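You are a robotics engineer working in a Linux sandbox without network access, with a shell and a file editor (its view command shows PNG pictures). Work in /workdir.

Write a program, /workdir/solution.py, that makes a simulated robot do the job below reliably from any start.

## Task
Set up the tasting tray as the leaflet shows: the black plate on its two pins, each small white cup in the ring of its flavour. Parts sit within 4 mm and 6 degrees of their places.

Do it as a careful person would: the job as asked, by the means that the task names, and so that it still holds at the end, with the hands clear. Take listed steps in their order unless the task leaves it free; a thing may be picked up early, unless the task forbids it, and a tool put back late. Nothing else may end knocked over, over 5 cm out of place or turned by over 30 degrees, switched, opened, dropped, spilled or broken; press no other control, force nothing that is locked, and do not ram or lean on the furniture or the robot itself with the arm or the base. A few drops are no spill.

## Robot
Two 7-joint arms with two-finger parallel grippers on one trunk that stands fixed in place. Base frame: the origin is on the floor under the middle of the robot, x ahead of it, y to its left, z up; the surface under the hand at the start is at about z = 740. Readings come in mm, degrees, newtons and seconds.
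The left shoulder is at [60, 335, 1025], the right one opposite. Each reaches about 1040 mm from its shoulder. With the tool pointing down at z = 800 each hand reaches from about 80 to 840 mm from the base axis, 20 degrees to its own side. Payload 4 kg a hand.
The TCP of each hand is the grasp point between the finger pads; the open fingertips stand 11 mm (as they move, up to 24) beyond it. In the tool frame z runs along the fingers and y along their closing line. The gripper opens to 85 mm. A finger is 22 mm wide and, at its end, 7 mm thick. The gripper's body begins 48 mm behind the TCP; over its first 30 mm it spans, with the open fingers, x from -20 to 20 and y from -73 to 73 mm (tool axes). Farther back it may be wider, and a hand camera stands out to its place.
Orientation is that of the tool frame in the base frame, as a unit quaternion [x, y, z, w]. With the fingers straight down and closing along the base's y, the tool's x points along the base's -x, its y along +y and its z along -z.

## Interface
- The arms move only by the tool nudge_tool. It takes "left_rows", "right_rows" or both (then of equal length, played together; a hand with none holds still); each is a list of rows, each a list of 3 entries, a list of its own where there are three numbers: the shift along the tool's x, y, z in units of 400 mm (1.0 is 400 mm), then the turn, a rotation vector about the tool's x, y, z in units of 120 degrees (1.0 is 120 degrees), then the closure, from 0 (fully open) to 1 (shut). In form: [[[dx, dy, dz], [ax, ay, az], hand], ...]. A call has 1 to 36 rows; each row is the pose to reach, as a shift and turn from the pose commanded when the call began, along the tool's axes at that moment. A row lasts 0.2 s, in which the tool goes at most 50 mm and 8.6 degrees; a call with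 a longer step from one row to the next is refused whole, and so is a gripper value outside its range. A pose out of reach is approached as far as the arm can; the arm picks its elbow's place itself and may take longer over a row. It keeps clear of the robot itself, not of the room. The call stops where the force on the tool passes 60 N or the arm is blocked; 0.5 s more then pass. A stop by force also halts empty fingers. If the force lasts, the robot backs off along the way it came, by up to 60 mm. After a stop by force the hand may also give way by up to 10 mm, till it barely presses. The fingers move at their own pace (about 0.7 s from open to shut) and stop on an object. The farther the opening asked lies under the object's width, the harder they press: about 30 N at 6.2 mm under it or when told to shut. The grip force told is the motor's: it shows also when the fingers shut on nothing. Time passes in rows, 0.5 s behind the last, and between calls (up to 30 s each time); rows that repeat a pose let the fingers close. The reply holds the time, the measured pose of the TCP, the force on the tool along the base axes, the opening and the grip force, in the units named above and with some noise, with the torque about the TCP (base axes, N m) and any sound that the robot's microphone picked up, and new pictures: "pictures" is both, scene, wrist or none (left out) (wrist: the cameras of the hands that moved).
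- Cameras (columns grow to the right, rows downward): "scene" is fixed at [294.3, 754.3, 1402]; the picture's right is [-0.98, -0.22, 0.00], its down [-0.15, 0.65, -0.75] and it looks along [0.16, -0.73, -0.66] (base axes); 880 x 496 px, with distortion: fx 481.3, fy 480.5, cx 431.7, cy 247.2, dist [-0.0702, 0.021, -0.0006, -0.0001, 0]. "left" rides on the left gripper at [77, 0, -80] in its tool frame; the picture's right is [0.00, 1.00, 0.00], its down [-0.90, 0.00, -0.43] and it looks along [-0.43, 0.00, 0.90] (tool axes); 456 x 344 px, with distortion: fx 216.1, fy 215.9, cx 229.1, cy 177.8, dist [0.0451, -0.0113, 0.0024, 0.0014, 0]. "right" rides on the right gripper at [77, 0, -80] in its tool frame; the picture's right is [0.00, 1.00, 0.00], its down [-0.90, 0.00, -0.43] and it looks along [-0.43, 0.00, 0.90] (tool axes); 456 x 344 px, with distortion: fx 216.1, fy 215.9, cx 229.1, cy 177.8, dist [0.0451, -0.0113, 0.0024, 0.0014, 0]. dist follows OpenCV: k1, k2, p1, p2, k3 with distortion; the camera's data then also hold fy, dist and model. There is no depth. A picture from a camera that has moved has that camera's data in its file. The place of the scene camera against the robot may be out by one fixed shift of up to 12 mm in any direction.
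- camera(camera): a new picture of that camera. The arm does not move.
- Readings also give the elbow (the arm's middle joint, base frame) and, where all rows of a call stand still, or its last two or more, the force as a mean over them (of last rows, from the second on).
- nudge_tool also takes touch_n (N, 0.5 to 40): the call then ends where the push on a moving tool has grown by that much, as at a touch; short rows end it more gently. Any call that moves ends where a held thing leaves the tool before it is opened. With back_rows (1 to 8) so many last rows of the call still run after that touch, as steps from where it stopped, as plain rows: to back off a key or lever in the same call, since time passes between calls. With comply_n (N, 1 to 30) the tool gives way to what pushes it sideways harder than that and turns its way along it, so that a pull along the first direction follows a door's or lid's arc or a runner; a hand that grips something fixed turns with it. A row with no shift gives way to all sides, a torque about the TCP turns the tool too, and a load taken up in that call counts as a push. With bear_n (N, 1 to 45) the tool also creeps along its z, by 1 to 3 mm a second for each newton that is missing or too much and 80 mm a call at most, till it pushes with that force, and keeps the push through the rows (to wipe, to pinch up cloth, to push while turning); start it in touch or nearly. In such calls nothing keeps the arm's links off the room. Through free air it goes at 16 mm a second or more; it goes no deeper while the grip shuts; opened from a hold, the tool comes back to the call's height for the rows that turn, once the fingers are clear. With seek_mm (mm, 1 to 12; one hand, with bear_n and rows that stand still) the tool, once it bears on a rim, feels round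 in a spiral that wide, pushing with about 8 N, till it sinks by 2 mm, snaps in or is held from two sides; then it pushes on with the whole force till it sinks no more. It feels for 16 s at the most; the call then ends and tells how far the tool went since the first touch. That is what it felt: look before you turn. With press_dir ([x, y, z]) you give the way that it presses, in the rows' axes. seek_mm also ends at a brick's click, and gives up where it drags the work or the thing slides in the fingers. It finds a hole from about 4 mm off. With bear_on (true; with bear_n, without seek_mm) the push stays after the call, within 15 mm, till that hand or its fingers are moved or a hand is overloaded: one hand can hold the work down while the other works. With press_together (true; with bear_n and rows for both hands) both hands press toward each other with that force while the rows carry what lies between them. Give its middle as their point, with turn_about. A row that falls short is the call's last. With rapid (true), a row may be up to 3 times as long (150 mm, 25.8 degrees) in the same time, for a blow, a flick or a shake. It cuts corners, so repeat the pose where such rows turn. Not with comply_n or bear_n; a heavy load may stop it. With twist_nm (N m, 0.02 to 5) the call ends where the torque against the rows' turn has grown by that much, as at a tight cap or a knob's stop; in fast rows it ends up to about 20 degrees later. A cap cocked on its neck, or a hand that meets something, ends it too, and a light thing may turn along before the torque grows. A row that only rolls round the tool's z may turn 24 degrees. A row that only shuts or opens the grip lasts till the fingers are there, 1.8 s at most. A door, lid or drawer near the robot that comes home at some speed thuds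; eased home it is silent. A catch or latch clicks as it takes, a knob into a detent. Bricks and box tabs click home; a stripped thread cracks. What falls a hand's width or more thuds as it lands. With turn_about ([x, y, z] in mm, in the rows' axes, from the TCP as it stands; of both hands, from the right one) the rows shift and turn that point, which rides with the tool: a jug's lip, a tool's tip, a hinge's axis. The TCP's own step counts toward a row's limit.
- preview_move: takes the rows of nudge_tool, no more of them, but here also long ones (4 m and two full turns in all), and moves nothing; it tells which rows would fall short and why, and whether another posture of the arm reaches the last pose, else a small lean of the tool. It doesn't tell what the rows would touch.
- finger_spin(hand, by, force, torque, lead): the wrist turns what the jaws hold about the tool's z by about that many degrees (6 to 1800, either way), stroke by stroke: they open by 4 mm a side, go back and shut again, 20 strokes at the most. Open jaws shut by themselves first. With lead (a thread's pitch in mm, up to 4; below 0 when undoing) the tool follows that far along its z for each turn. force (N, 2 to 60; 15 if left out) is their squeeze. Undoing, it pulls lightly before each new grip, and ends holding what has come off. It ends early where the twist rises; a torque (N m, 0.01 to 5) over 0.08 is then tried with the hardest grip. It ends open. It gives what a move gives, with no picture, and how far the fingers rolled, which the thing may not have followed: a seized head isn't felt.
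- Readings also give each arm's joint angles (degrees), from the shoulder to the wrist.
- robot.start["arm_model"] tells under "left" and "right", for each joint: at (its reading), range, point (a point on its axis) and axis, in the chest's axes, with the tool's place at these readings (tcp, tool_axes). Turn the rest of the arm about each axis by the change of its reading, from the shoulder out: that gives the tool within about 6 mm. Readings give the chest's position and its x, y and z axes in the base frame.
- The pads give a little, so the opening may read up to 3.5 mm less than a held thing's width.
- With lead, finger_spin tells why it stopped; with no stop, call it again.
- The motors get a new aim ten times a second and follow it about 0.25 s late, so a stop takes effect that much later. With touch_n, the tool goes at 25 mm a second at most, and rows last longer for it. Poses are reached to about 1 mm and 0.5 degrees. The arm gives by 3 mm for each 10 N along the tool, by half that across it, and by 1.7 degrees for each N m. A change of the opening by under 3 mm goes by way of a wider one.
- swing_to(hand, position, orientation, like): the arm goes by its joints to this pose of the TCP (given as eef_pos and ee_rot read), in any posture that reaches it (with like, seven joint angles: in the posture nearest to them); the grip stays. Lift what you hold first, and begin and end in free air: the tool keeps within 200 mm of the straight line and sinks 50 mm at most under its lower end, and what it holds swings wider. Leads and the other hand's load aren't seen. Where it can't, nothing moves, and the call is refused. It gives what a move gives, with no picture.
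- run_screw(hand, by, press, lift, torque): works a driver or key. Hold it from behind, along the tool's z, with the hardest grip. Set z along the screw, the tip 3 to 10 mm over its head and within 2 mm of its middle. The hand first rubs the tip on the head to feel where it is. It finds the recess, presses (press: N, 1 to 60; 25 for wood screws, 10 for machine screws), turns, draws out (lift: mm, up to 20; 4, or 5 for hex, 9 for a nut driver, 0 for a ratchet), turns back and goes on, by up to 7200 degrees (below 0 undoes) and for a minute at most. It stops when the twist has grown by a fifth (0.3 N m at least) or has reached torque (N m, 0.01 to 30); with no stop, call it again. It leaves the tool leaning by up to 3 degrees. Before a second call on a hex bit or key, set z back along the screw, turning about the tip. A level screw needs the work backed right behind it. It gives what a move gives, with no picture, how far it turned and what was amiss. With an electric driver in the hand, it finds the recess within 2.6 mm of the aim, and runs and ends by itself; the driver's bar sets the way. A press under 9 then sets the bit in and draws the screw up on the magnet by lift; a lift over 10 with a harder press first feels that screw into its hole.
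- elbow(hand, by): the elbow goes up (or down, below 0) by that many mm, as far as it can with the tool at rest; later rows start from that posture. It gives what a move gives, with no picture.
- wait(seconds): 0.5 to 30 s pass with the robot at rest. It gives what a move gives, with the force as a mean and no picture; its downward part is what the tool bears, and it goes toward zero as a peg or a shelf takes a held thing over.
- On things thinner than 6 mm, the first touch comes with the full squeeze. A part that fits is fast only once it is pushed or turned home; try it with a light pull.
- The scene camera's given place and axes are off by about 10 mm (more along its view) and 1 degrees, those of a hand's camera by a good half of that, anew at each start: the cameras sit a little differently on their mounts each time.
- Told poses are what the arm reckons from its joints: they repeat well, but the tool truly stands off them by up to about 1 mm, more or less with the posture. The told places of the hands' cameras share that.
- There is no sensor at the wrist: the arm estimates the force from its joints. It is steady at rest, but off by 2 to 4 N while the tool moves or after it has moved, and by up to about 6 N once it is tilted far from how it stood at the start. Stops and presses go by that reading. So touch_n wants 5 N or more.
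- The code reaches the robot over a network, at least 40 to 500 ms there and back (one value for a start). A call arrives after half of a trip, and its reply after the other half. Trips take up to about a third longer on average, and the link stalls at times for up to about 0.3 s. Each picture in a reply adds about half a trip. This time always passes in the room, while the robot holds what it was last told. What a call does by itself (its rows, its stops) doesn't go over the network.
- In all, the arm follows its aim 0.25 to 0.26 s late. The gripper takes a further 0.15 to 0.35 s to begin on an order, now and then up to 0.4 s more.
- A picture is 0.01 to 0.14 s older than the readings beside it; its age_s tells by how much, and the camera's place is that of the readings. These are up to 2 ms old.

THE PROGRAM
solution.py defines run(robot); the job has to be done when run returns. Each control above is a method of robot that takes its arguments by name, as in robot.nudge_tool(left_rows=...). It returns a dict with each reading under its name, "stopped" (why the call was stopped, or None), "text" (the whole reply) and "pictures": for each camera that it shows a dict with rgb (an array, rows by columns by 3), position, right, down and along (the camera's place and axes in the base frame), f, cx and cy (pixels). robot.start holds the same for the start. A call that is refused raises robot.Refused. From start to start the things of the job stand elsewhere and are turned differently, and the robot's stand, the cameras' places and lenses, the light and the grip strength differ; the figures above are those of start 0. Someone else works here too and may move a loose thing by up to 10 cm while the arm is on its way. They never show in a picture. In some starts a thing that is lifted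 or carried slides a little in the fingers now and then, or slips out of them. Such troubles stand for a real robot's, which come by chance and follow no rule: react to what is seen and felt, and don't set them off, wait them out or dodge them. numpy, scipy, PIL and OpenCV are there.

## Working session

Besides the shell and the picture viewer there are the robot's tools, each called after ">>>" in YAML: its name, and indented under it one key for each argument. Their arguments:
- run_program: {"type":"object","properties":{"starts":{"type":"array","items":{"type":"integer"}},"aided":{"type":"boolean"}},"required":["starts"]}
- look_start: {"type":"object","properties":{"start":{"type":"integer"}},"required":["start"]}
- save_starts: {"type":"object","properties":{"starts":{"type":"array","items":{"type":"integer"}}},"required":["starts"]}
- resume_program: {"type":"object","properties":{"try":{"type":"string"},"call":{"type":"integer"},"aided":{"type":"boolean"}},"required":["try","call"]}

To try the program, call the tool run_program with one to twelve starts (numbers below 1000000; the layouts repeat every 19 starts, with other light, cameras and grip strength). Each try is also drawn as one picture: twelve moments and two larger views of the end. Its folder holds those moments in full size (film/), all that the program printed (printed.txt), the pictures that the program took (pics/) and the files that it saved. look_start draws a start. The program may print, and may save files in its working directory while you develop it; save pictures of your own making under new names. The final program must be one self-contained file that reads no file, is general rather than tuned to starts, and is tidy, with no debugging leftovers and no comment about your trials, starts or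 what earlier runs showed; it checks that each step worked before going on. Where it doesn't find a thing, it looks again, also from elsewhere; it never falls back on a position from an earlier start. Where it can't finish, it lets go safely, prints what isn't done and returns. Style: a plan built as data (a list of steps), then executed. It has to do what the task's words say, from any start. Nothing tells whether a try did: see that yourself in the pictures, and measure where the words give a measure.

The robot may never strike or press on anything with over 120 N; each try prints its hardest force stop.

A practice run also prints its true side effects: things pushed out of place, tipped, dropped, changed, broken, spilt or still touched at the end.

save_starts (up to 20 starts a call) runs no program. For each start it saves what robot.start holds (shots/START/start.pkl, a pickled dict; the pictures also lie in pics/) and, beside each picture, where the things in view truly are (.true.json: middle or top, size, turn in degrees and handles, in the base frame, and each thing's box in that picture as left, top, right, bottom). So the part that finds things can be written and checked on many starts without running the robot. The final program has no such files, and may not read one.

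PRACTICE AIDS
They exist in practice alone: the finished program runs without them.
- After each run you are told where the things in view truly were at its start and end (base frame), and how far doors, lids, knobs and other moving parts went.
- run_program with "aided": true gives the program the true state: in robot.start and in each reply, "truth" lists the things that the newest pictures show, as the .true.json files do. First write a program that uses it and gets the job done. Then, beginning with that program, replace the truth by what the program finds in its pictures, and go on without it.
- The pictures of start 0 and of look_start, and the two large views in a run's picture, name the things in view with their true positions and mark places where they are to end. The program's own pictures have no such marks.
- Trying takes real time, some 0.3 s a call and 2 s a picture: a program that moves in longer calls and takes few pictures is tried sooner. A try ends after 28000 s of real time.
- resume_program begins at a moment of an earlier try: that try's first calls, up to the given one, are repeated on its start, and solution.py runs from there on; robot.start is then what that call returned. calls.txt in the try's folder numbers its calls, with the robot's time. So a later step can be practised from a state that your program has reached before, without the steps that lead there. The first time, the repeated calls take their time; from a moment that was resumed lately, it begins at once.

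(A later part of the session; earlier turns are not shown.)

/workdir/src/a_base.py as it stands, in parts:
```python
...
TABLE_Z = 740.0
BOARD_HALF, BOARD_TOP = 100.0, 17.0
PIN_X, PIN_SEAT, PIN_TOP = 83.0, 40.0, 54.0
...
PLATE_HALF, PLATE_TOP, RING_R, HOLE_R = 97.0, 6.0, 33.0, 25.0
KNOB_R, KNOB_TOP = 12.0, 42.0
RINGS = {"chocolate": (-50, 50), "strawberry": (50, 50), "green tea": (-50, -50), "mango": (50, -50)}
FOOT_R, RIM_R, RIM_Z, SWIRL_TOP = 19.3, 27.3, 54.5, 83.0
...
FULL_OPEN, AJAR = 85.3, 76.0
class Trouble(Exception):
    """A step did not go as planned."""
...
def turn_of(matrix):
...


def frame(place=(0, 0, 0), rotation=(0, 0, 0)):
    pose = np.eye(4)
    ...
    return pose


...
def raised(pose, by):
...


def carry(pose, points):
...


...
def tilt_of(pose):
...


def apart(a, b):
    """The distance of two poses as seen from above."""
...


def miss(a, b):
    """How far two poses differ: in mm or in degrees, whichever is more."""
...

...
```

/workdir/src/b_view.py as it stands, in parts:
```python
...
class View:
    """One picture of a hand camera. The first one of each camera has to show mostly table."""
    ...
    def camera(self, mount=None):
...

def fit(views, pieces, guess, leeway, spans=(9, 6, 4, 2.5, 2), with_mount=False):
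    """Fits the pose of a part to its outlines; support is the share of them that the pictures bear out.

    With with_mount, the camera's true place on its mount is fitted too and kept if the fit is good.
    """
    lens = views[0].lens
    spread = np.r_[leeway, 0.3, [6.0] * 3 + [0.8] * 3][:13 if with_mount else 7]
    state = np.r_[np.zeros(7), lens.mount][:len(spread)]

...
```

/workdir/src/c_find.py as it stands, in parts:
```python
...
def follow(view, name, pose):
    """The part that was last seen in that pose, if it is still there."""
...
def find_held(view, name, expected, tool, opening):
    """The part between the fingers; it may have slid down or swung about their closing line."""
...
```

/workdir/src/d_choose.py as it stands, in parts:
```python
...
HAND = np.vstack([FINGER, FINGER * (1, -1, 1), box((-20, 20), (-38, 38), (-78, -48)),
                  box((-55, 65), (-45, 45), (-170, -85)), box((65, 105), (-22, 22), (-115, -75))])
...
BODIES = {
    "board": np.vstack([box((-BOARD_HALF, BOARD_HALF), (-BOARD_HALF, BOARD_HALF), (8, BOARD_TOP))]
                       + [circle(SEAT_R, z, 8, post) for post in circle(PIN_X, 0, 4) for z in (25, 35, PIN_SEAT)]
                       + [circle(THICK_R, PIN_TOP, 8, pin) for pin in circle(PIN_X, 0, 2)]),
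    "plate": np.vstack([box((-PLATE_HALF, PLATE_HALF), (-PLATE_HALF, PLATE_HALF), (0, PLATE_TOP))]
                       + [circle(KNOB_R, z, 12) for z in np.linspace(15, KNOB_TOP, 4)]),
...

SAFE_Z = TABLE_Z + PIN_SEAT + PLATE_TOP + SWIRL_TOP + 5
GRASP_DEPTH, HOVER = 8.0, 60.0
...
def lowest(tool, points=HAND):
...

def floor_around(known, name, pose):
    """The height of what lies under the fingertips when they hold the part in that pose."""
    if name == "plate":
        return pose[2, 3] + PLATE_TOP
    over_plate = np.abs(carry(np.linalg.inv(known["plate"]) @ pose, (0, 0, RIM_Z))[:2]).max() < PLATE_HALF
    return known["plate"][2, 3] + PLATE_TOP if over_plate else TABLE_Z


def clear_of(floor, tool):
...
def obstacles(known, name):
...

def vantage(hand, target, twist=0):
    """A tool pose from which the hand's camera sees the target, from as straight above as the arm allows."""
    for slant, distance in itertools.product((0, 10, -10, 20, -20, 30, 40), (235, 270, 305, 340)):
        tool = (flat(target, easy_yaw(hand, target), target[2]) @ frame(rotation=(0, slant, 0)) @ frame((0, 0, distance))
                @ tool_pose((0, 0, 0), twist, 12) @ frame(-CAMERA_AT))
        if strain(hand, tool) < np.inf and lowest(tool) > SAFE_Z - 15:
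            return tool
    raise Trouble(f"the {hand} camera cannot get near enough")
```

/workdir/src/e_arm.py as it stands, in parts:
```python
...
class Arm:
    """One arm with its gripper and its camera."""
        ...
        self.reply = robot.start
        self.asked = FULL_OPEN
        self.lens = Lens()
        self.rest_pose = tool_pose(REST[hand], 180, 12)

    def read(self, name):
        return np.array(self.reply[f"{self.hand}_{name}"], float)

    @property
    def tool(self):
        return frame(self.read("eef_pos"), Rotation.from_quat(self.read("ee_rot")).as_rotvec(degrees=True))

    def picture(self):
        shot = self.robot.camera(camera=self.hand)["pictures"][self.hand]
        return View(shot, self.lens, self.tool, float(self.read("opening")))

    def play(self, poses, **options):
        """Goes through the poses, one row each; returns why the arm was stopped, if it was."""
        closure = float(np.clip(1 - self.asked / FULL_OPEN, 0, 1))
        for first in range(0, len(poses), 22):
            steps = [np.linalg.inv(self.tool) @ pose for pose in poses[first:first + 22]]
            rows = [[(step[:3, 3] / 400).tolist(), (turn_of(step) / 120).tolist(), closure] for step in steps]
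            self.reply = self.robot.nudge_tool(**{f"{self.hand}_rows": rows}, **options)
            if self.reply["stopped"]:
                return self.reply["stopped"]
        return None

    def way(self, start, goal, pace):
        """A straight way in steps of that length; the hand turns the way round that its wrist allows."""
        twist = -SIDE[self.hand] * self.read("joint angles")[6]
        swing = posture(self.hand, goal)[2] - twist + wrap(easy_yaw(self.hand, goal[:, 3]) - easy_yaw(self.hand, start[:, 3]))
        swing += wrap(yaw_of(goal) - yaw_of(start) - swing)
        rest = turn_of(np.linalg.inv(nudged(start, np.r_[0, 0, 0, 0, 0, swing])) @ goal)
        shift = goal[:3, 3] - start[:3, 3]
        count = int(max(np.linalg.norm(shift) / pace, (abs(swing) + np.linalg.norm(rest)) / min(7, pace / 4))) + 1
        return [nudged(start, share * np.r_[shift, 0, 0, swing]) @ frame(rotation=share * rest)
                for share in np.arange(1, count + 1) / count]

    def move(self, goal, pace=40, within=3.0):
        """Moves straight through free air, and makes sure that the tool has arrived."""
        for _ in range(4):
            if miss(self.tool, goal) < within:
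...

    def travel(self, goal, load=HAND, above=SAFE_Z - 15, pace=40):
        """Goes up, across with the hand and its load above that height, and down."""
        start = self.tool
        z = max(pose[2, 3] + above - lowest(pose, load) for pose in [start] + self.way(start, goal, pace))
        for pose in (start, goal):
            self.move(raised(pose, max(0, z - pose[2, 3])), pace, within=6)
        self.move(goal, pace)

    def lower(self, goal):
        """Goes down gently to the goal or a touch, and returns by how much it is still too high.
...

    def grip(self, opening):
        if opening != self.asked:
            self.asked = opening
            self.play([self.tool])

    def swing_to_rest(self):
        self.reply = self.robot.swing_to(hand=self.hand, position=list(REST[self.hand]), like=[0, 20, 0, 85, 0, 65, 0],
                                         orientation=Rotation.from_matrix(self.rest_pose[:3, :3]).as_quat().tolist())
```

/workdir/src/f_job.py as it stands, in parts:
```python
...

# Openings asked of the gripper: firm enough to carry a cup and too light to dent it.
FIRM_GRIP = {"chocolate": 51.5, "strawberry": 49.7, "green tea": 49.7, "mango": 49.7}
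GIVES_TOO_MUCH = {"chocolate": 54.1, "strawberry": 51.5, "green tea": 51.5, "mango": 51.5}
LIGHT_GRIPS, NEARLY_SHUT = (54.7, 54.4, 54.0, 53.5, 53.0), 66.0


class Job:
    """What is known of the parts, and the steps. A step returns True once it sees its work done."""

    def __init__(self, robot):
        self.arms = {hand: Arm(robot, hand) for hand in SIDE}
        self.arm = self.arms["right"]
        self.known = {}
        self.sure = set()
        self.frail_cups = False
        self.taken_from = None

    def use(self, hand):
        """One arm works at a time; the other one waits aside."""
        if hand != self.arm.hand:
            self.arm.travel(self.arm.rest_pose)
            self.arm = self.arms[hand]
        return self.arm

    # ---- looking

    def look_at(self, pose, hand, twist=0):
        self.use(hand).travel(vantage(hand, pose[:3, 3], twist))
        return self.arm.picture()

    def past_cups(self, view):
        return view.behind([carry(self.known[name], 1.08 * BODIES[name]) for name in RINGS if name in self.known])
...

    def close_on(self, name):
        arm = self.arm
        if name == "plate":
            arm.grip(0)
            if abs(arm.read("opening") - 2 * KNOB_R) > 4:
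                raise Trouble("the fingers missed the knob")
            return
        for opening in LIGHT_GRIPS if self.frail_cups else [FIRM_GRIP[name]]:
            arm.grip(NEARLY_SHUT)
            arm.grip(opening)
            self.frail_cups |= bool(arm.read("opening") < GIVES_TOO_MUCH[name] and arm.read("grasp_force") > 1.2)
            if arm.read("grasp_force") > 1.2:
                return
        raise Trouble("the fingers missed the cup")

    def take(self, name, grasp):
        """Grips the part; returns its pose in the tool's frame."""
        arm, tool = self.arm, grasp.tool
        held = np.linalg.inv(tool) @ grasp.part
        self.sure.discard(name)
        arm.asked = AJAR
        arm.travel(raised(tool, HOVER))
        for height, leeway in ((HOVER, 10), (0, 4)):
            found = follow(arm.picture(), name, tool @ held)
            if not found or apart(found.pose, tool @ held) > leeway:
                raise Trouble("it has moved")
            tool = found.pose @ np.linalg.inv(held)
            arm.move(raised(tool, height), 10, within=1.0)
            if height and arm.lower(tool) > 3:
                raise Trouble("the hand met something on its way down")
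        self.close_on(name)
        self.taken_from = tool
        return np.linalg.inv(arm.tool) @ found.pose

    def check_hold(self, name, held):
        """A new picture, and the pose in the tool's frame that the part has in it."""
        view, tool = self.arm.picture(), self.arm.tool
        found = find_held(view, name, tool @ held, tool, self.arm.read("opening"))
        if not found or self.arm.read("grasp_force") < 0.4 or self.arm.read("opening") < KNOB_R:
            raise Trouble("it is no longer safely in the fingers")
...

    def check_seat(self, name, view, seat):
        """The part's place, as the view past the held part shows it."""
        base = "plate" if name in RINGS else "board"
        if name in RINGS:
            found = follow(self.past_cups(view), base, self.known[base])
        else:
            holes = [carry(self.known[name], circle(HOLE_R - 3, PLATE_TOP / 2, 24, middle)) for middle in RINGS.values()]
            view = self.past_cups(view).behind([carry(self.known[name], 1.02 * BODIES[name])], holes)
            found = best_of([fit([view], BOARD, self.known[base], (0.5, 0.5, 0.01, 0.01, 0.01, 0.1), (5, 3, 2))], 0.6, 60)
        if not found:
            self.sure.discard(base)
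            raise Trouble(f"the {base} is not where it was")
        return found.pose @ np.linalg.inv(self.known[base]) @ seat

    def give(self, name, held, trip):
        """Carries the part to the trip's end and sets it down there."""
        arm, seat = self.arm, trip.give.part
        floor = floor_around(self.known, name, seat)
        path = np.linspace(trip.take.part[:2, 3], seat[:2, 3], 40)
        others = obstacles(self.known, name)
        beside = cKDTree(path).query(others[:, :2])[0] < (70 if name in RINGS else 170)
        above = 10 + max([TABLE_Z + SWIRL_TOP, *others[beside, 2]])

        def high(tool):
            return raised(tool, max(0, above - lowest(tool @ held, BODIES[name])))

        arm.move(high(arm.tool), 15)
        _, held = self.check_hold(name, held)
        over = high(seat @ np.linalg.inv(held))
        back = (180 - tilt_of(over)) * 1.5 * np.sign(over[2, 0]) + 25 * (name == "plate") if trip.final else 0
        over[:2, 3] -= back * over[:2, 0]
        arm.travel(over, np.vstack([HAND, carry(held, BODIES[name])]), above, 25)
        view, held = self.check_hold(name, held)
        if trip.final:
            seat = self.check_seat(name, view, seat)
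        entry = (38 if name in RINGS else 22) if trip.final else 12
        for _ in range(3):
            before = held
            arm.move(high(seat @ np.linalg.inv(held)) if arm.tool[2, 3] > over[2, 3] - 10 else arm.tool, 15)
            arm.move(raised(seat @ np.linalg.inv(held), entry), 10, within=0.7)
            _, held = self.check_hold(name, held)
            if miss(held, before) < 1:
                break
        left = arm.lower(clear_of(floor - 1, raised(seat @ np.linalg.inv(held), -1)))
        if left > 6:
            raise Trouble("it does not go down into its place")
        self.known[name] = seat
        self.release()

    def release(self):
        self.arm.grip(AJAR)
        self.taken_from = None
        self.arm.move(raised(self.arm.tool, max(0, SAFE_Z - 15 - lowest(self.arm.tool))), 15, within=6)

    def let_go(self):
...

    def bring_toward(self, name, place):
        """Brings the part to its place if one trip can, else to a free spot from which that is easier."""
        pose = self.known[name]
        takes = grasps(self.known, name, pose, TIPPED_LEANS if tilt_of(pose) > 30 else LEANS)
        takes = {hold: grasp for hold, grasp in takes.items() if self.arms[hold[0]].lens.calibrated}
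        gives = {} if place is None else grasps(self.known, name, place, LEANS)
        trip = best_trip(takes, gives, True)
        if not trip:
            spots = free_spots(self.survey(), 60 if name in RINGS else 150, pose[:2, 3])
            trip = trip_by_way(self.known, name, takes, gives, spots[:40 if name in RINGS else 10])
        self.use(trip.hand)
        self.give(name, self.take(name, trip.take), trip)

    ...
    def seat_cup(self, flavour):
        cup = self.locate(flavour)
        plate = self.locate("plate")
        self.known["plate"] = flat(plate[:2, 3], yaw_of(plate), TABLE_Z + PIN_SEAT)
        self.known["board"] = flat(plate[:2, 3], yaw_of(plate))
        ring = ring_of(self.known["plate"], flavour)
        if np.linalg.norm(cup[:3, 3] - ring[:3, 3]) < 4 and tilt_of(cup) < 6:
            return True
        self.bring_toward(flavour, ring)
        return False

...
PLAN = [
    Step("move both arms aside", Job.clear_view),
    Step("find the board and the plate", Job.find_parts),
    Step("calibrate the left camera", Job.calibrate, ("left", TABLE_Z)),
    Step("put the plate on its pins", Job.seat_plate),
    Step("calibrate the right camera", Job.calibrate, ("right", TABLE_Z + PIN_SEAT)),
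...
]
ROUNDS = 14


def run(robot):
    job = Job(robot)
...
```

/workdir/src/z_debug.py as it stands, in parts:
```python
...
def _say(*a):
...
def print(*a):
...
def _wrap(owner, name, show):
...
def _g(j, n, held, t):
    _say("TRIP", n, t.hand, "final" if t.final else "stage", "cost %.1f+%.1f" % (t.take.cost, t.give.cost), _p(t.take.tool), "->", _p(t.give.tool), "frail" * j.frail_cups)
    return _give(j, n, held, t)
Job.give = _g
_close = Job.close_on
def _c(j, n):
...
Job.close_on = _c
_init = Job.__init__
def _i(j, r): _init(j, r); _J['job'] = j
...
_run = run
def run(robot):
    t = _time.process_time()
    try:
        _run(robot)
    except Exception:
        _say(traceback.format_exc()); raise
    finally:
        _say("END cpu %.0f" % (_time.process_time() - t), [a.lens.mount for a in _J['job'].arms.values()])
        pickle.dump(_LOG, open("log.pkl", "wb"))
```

```bash
cd /workdir; cp -r src src_v1; python3 - <<'E'
import re
def sub(path, old, new):
    s=open(path).read(); assert s.count(old)==1,(path,old[:60],s.count(old)); open(path,'w').write(s.replace(old,new))
def between(path, a, b, new):
    s=open(path).read(); i=s.index(a); j=s.index(b,i) if b else len(s); open(path,'w').write(s[:i]+new+s[j:])
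A='src/e_arm.py'; J='src/f_job.py'; D='src/d_choose.py'; V='src/b_view.py'
between(A,'    def picture(self):','    def way(','''    @property
    def holds(self):
        return self.read("grasp_force") > 1 and self.read("opening") > KNOB_R

    def picture(self):
        shot = self.robot.camera(camera=self.hand)["pictures"][self.hand]
        return View(shot, self.lens, self.tool, float(self.read("opening")))

    def wait(self, seconds):
        self.reply = self.robot.wait(seconds=seconds)

    def play(self, poses, last_opening=None, **options):
        """Goes through the poses, one row each; returns why the arm was stopped, if it was."""
        openings = [self.asked] * len(poses)
        if last_opening is not None:
            self.asked = openings[-1] = last_opening
        for first in range(0, len(poses), 22):
            steps = [np.linalg.inv(self.tool) @ pose for pose in poses[first:first + 22]]
            rows = [[(step[:3, 3] / 400).tolist(), (turn_of(step) / 120).tolist(), 1 - opening / FULL_OPEN]
                    for step, opening in zip(steps, openings[first:])]
            self.reply = self.robot.nudge_tool(**{f"{self.hand}_rows": rows}, **options)
            if self.reply["stopped"]:
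                return self.reply["stopped"]
        return None

''')
between(A,'    def grip(self','    def swing_to_rest','''    def grip(self, opening):
        if opening != self.asked:
            self.play([self.tool], opening)

    def pinch(self, opening):
        """Closes on a soft thing without crushing it.

        While a call lasts, the gripper presses on toward the opening asked as the wall gives way. So the
        fingers close during a small dip that the faintest touch ends, and settle once the call is over.
        If it ends before they have met the wall, they open and try again.
        """
        tool = self.tool
        for dip in [(1, -2), (1,)] * 2 + [(1,)] * 4:
            self.grip(AJAR)
            self.play([tool, raised(tool, 4), raised(tool, 4)])
            self.play([raised(tool, height) for height in dip], opening, touch_n=0.5)
            if self.read("opening") < opening + 4.8:
                break
        self.wait(1)

''')
between(J,'# Openings asked','class Job','''# Openings asked of the gripper: firm enough to carry a cup and too light to dent it.
CUP_GRIP = {"chocolate": 51.5, "strawberry": 49.7, "green tea": 49.7, "mango": 49.7}
ROUNDS = 14


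''')
sub(J,'''        self.arms = {hand''','''        self.robot = robot
        self.arms = {hand''')
sub(J,'''        self.frail_cups = False
        self.taken_from = None
''','''        self.taken_from = None
        self.troubled = False

    def carry_out(self, step):
        """Repeats the step until it sees its work done; returns whether it did."""
        for _ in range(ROUNDS):
            try:
                if self.troubled:
                    self.let_go()
                if step.action(self, *step.arguments):
                    return True
            except (Trouble, self.robot.Refused) as trouble:
                print(f"{step.title}: {trouble}")
                self.troubled = True
        return False
''')
between(J,'    def close_on','    def check_seat','''    def close_on(self, name):
        arm = self.arm
        if name in RINGS:
            arm.pinch(CUP_GRIP[name])
        else:
            arm.grip(0)
        if not arm.holds or abs(arm.read("opening") - CUP_GRIP.get(name, 2 * KNOB_R)) > 6:
            raise Trouble("the fingers missed it")

    def take(self, name, grasp):
        """Grips the part; returns its pose in the tool's frame."""
        arm, tool = self.arm, grasp.tool
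        held = np.linalg.inv(tool) @ grasp.part
        self.sure.discard(name)
        arm.asked = AJAR
        arm.travel(raised(tool, HOVER))
        for height, leeway in ((HOVER, 10), (0, 4)):
            view = arm.picture()
            found = follow(view, name, tool @ held)
            if not found or apart(found.pose, tool @ held) > leeway:
                raise Trouble("it has moved")
            tool = found.pose @ np.linalg.inv(held)
            arm.move(raised(tool, height), 10, within=1.0)
            if height and arm.lower(tool) > 3:
                raise Trouble("the hand met something on its way down")
        self.close_on(name)
        self.taken_from = arm.tool
        return np.linalg.inv(arm.tool) @ found.pose

    def check_hold(self, name, held):
        """A new picture, and the pose in the tool's frame that the part has in it."""
        view, tool = self.arm.picture(), self.arm.tool
        found = find_held(view, name, tool @ held, tool, self.arm.read("opening"))
        if not found or not self.arm.holds:
            raise Trouble("it is no longer safely in the fingers")
        self.known[name] = found.pose
        return view, np.linalg.inv(tool) @ found.pose

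''')
between(J,'    def give(','    def bring_toward','''    def give(self, name, held, trip):
        """Carries the part to the trip's end and sets it down there."""
        arm, seat = self.arm, trip.give.part
        floor, above = floor_around(self.known, name, seat), carrying_height(self.known, name, trip)

        def high(tool):
            return raised(tool, max(0, above - lowest(tool @ held, BODIES[name])))

        arm.move(high(arm.tool), 15)
        _, held = self.check_hold(name, held)
        over = high(seat @ np.linalg.inv(held))
        arm.travel(short_of(over, name) if trip.final else over, np.vstack([HAND, carry(held, BODIES[name])]), above, 25)
        view, held = self.check_hold(name, held)
        if trip.final:
            seat = self.check_seat(name, view, seat)
        arm.move(high(seat @ np.linalg.inv(held)), 15)
        entry = (38 if name in RINGS else 22) if trip.final else 12
        for _ in range(3):
            before = held
            arm.move(raised(seat @ np.linalg.inv(held), entry), 10, within=0.7)
            _, held = self.check_hold(name, held)
            if miss(held, before) < 1:
                break
        if arm.lower(clear_of(floor - 1, raised(seat @ np.linalg.inv(held), -1))) > 6:
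            raise Trouble("it does not go down into its place")
        self.known[name] = seat
        self.release()

    def release(self):
        self.arm.grip(AJAR)
        self.taken_from = None
        self.arm.move(raised(self.arm.tool, max(0, TRAVEL_Z - lowest(self.arm.tool))), 15, within=6)

    def let_go(self):
        """Puts what the hand still holds back where it was taken from, and lifts the hand clear."""
        arm = self.arm
        arm.wait(0.5)
        if self.taken_from is not None and arm.holds:
            arm.travel(raised(self.taken_from, 110), above=TRAVEL_Z + 50, pace=25)
            arm.lower(self.taken_from)
        self.release()
        self.troubled = False

''')
sub(J,'if np.linalg.norm(cup[:3, 3] - ring[:3, 3]) < 4 and tilt_of(cup) < 6:','if sits_in(cup, ring):')
between(J,'ROUNDS = 14\n\n\ndef run',None,'''

def run(robot):
    job = Job(robot)
    undone = list(itertools.dropwhile(job.carry_out, PLAN))
    if undone and job.carry_out(undone[-1]):
        undone.pop()
    print("Not done: " + "; ".join(step.title for step in undone) if undone else "The tray is set.")
''')
sub(D,'SAFE_Z = TABLE_Z + PIN_SEAT + PLATE_TOP + SWIRL_TOP + 5','TRAVEL_Z = TABLE_Z + BOARD_TOP + SWIRL_TOP + 19')
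sub(D,'SAFE_Z - 15','TRAVEL_Z'); sub(A,'SAFE_Z - 15','TRAVEL_Z')
sub(D,'def floor_around','''def sits_in(cup, ring):
    """An upright cup that stands on the board this near a ring is in its hole, which leaves it under 2 mm of play."""
    return apart(cup, ring) < 8 and abs(cup[2, 3] - ring[2, 3]) < 4 and tilt_of(cup) < 6


def floor_around''')
sub(D,'def vantage','''def carrying_height(known, name, trip):
    """The height that the part's foot has to keep on the trip, to pass over all that stands near its way."""
    way = np.linspace(trip.take.part[:2, 3], trip.give.part[:2, 3], 40)
    others = obstacles(known, name)
    near = cKDTree(way).query(others[:, :2])[0] < (70 if name in RINGS else 170)
    return 10 + max([TABLE_Z + SWIRL_TOP, *others[near, 2]])


def short_of(tool, name):
    """The tool drawn back so far that its camera sees past the held part what was under it."""
    lean = np.degrees(np.arcsin(tool[2, 0]))
    return frame(-(1.5 * lean + 25 * (name == "plate")) * np.r_[tool[:2, 0], 0]) @ tool


def vantage''')
s=open(V).read(); i=s.index('def fit(views'); s=s[:i]+re.sub(r'\bmiss\b','off',s[i:]); open(V,'w').write(s)
Z='src/z_debug.py'
between(Z,'_close = Job.close_on','_init = Job','''_play = Arm.play
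def _pl(a, poses, last=None, **k):
    r = _play(a, poses, last, **k)
    if k.get('touch_n') == 0.5: _say("   dip", len(poses), "%.1f/%.1f" % (a.read('opening'), a.read('grasp_force')), "" if r else "NOSTOP")
    return r
Arm.play = _pl
_wrap(Arm, 'pinch', lambda r, a, o: "ask %.1f is %.1f f%.1f" % (o, a.read('opening'), a.read('grasp_force')))
''')
sub(Z,', "frail" * j.frail_cups','')
E
grep -n "SAFE_Z" src/*; ./mk.sh src/z_debug.py; cat dev.py | head -30
```

```text
1125 solution.py
import pickle,glob,os
for f in sorted(glob.glob('/workdir/src/[a-y]_*.py')): exec(compile(open(f).read(),f,'exec'))
from PIL import Image
from mont import mont
np.set_printoptions(precision=2,suppress=True,linewidth=200)
NAMES={'board':'wooden tasting board','plate':'black ring plate',**{k:'small white %s cup'%k for k in RINGS}}
def tool_of(l):
    r,h=l['read'],l['hand']; return frame(r[h+'_eef_pos'],Rotation.from_quat(r[h+'_ee_rot']).as_rotvec(degrees=True))
def load(d):
    L=pickle.load(open(d+'/log.pkl','rb')); lens={h:Lens() for h in SHOULDER}
    for l in L: l['view']=View(l['pic'],lens[l['hand']],tool_of(l),l['read'][l['hand']+'_opening'])
    for l in L:
        if 'mount' in l: l['view'].lens=copy.copy(l['view'].lens); l['view'].lens.mount=l['mount']; l['view'].free=l['view'].beside_fingers(tool_of(l),l['read'][l['hand']+'_opening'])
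    return L
def sheet(ims,n):
    ims=ims+[ims[0]*0]*(-len(ims)%n); Image.fromarray(np.vstack([np.hstack(ims[i:i+n]) for i in range(0,len(ims),n)])).save('o.png')
def true(l,k):
    t=l['truth'][NAMES[k]]; return flat(t['centre'],t['yaw'],t['foot_top_z'][0])
def draw(v,items=(),scale=1,mask=True):
    im=np.clip(v.rgb*140,0,255).astype(np.uint8)
    if mask: im[~v.free,0]=np.minimum(im[~v.free,0],195)+60
    im=cv2.resize(im,None,fx=scale,fy=scale,interpolation=cv2.INTER_CUBIC)
    for pose,pieces in items:
        for p in pieces:
            for q in outline(v,pose,p)[1]:
                x,y=np.round((q+.5)*scale-.5).astype(int)
                if 0<=x<im.shape[1] and 0<=y<im.shape[0]: im[y,x]=(255,0,0)
    return im
```

>>> run_program:
  starts: [1,3,7,14,107,6]
  aided: true

```text
start 1: the program ran to its end; ended at 410 s after 225 calls; force stops 0; side effects: taste strawberry broken; picture: runs/036_start1/film.png
truly, at the start (base frame, mm): wooden tasting board middle [684.0, 129.0, 767.0], turned -115.0 degrees; black ring plate middle [610.0, 473.0, 761.0], turned -8.0 degrees; small white chocolate cup middle [481.0, 116.0, 779.0], turned -93.0 degrees; small white strawberry cup middle [724.0, -246.0, 780.0], turned -29.0 degrees; small white green tea cup middle [623.0, -296.0, 781.0], turned -169.0 degrees; small white mango cup middle [788.0, -119.0, 782.0], turned -151.0 degrees
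truly, at the end (base frame, mm): wooden tasting board middle [684.0, 129.0, 767.0], turned -115.0 degrees; black ring plate middle [684.0, 129.0, 801.0], turned -115.0 degrees; small white chocolate cup middle [750.0, 153.0, 795.0], turned -79.0 degrees; small white strawberry cup middle [725.0, -247.0, 780.0], turned -29.0 degrees; small white green tea cup middle [623.0, -296.0, 781.0], turned -169.0 degrees; small white mango cup middle [788.0, -119.0, 782.0], turned -151.0 degrees; black draw lever middle [654.0, -810.0, 812.0], turned -90.0 degrees
put the strawberry cup in its ring: the fingers missed it
put the strawberry cup in its ring: it has moved
put the strawberry cup in its ring: it has moved
put the strawberry cup in its ring: it has moved
put the strawberry cup in its ring: it has moved
put the strawberry cup in its ring: it has moved
put the strawberry cup in its ring: it has moved
put the strawberry cup in its ring: it has moved
put the strawberry cup in its ring: it has moved
put the strawberry cup in its ring: it has moved
put the strawberry cup in its ring: it has moved
put the strawberry cup in its ring: it has moved
put the strawberry cup in its ring: it has moved
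put the strawberry cup in its ring: it has moved
Not done: put the strawberry cup in its ring; put the green tea cup in its ring; put the mango cup in its ring; check the tray

start 3: the program ran to its end; ended at 331 s after 175 calls; force stops 0; side effects: none; picture: runs/036_start3/film.png
truly, at the start (base frame, mm): wooden tasting board middle [430.0, 11.0, 767.0], turned 84.0 degrees; black ring plate middle [536.0, 292.0, 761.0], turned 56.0 degrees; small white chocolate cup middle [752.0, -217.0, 779.0], turned 172.0 degrees; small white strawberry cup middle [318.0, -156.0, 780.0], turned -149.0 degrees; small white green tea cup middle [510.0, -301.0, 781.0], turned -109.0 degrees; small white mango cup middle [658.0, -55.0, 782.0], turned 135.0 degrees; leaflet middle [823.0, 128.0, 873.0], turned -89.0 degrees
truly, at the end (base frame, mm): wooden tasting board middle [430.0, 11.0, 767.0], turned 84.0 degrees; black ring plate middle [429.0, 11.0, 801.0], turned 84.0 degrees; small white chocolate cup middle [374.0, -33.0, 795.0], turned -105.0 degrees; small white strawberry cup middle [384.0, 67.0, 796.0], turned -164.0 degrees; small white green tea cup middle [473.0, -43.0, 797.0], turned -138.0 degrees
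put the plate on its pins: the left arm was stopped: stopped in row 7 (left hand): the held thing left the tool; the commanded pose is now the measured one
The tray is set.

start 7: the program ran to its end; ended at 412 s after 205 calls; force stops 0; side effects: none; picture: runs/036_start7/film.png
truly, at the start (base frame, mm): wooden tasting board middle [464.0, 126.0, 767.0], turned 85.0 degrees; black ring plate middle [562.0, 427.0, 761.0], turned -79.0 degrees; small white chocolate cup middle [642.0, -214.0, 779.0], turned -124.0 degrees; small white strawberry cup middle [584.0, -67.0, 780.0], turned 83.0 degrees; small white green tea cup middle [702.0, 134.0, 781.0], turned 138.0 degrees; small white mango cup middle [716.0, -92.0, 782.0], turned -70.0 degrees
truly, at the end (base frame, mm): wooden tasting board middle [464.0, 126.0, 767.0], turned 85.0 degrees; black ring plate middle [464.0, 125.0, 801.0], turned 85.0 degrees; small white chocolate cup middle [409.0, 81.0, 795.0], turned -125.0 degrees; small white strawberry cup middle [419.0, 179.0, 796.0], turned 28.0 degrees; small white green tea cup middle [509.0, 72.0, 797.0], turned 133.0 degrees; small white mango cup middle [518.0, 171.0, 798.0], turned -42.0 degrees; black draw lever middle [604.0, -810.0, 812.0], turned -90.0 degrees
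put the plate on its pins: the left arm was stopped: stopped in row 8 (left hand): the held thing left the tool; the commanded pose is now the measured one
put the mango cup in its ring: the right arm was stopped: stopped in row 9 (right hand): the held thing left the tool; the commanded pose is now the measured one
The tray is set.

start 14: the program ran to its end; ended at 366 s after 183 calls; force stops 0; side effects: none; picture: runs/036_start14/film.png
truly, at the start (base frame, mm): wooden tasting board middle [553.0, 270.0, 767.0], turned 143.0 degrees; black ring plate middle [447.0, 572.0, 761.0], turned 12.0 degrees; small white chocolate cup middle [410.0, -89.0, 779.0], turned -112.0 degrees; small white strawberry cup middle [602.0, 48.0, 780.0], turned 3.0 degrees; small white green tea cup middle [736.0, -151.0, 781.0], turned 150.0 degrees; small white mango cup middle [717.0, -27.0, 782.0], turned -11.0 degrees; leaflet middle [855.0, 322.0, 873.0], turned -89.0 degrees
truly, at the end (base frame, mm): wooden tasting board middle [553.0, 270.0, 767.0], turned 143.0 degrees; black ring plate middle [553.0, 271.0, 801.0], turned 143.0 degrees; small white chocolate cup middle [563.0, 200.0, 795.0], turned 24.0 degrees; small white strawberry cup middle [483.0, 261.0, 796.0], turned -9.0 degrees; small white green tea cup middle [624.0, 281.0, 797.0], turned 152.0 degrees; small white mango cup middle [542.0, 341.0, 798.0], turned 63.0 degrees; black draw lever middle [554.0, -710.0, 812.0], turned -90.0 degrees; steel draw valve middle [490.0, -710.0, 770.0], turned -90.0 degrees; cream draw lever middle [554.0, -770.0, 812.0], turned -90.0 degrees; steel draw valve middle [490.0, -770.0, 770.0], turned -90.0 degrees; green drying board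 middle [490.0, -770.0, 750.0], turned -90.0 degrees; brown draw lever middle [554.0, -830.0, 812.0], turned -90.0 degrees
put the chocolate cup in its ring: it has moved
The tray is set.

start 107: the program ran to its end; ended at 365 s after 166 calls; force stops 0; side effects: none; picture: runs/036_start107/film.png
truly, at the start (base frame, mm): wooden tasting board middle [570.0, 222.0, 767.0], turned 85.0 degrees; black ring plate middle [594.0, 614.0, 761.0], turned 3.0 degrees; small white chocolate cup middle [525.0, -22.0, 779.0], turned 86.0 degrees; small white strawberry cup middle [376.0, 64.0, 780.0], turned -1.0 degrees; small white green tea cup middle [552.0, 61.0, 781.0], turned 159.0 degrees; small white mango cup middle [365.0, 318.0, 782.0], turned -50.0 degrees
truly, at the end (base frame, mm): wooden tasting board middle [570.0, 222.0, 767.0], turned 85.0 degrees; black ring plate middle [570.0, 223.0, 801.0], turned 85.0 degrees; small white chocolate cup middle [515.0, 178.0, 795.0], turned -170.0 degrees; small white strawberry cup middle [526.0, 278.0, 796.0], turned -32.0 degrees; small white green tea cup middle [615.0, 169.0, 797.0], turned -137.0 degrees; small white mango cup middle [623.0, 269.0, 798.0], turned -53.0 degrees; black draw lever middle [554.0, -660.0, 812.0], turned -90.0 degrees; steel draw valve middle [490.0, -660.0, 770.0], turned -90.0 degrees; cream draw lever middle [554.0, -720.0, 812.0], turned -90.0 degrees; steel draw valve middle [490.0, -720.0, 770.0], turned -90.0 degrees; brown draw lever middle [554.0, -780.0, 812.0], turned -90.0 degrees; green drying board middle [490.0, -720.0, 750.0], turned -90.0 degrees; steel draw valve middle [490.0, -780.0, 770.0], turned -90.0 degrees
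put the plate on its pins: it has moved
The tray is set.

start 6: the program ran to its end; ended at 276 s after 153 calls; force stops 0; side effects: none; picture: runs/036_start6/film.png
truly, at the start (base frame, mm): wooden tasting board middle [583.0, 168.0, 767.0], turned -92.0 degrees; black ring plate middle [519.0, 531.0, 761.0], turned -128.0 degrees; small white chocolate cup middle [493.0, -14.0, 779.0], turned 146.0 degrees; small white strawberry cup middle [700.0, -220.0, 780.0], turned -112.0 degrees; small white green tea cup middle [355.0, -94.0, 781.0], turned -53.0 degrees; small white mango cup middle [534.0, -134.0, 782.0], turned -97.0 degrees; spoon carton middle [870.0, -260.0, 770.0], turned -96.0 degrees; leaflet middle [836.0, 122.0, 873.0], turned -83.0 degrees
truly, at the end (base frame, mm): wooden tasting board middle [583.0, 168.0, 767.0], turned -92.0 degrees; black ring plate middle [583.0, 167.0, 801.0], turned -93.0 degrees; small white chocolate cup middle [635.0, 215.0, 795.0], turned -138.0 degrees; small white strawberry cup middle [693.0, -119.0, 766.0], turned -45.0 degrees; small white green tea cup middle [355.0, -94.0, 781.0], turned -53.0 degrees; small white mango cup middle [534.0, -134.0, 782.0], turned -97.0 degrees; black draw lever middle [554.0, -760.0, 812.0], turned -90.0 degrees; steel draw valve middle [490.0, -760.0, 770.0], turned -90.0 degrees; cream draw lever middle [554.0, -820.0, 812.0], turned -90.0 degrees
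put the strawberry cup in its ring: the right arm was stopped: stopped in row 7 (right hand): the held thing left the tool; the commanded pose is now the measured one
put the strawberry cup in its ring: it has moved
put the strawberry cup in its ring: row 1 steps farther than a row can; nothing moved
put the strawberry cup in its ring: row 1 steps farther than a row can; nothing moved
put the strawberry cup in its ring: row 1 steps farther than a row can; nothing moved
put the strawberry cup in its ring: row 1 steps farther than a row can; nothing moved
put the strawberry cup in its ring: row 1 steps farther than a row can; nothing moved
put the strawberry cup in its ring: row 1 steps farther than a row can; nothing moved
put the strawberry cup in its ring: row 1 steps farther than a row can; nothing moved
put the strawberry cup in its ring: row 1 steps farther than a row can; nothing moved
put the strawberry cup in its ring: row 1 steps farther than a row can; nothing moved
put the strawberry cup in its ring: row 1 steps farther than a row can; nothing moved
put the strawberry cup in its ring: the left arm does not reach its aim
put the strawberry cup in its ring: the left arm does not reach its aim
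Not done: put the strawberry cup in its ring; put the green tea cup in its ring; put the mango cup in its ring; check the tray
```

```bash
cd /workdir; ls; ls runs | tail -10; wc -l src/*; cat mk.sh
```

```text
cstat.py
dev.py
exp
geo.py
lib0.py
lib1.py
mk.sh
mont.py
o.png
out.txt
pics
rimw.py
runs
shots
solution.py
src
src_v1
start0
t.py
t2.py
t3.py
t4.py
t5.py
tbl.py
035_start1
035_start14
035_start8
035_start9
036_start1
036_start107
036_start14
036_start3
036_start6
036_start7
  142 src/a_base.py
  217 src/b_view.py
  134 src/c_find.py
  145 src/d_choose.py
  111 src/e_arm.py
  304 src/f_job.py
   72 src/z_debug.py
 1125 total
#!/bin/sh
cd /workdir; cat src/[a-y]_*.py "$@" > solution.py; python3 -c "import solution" && wc -l solution.py
```

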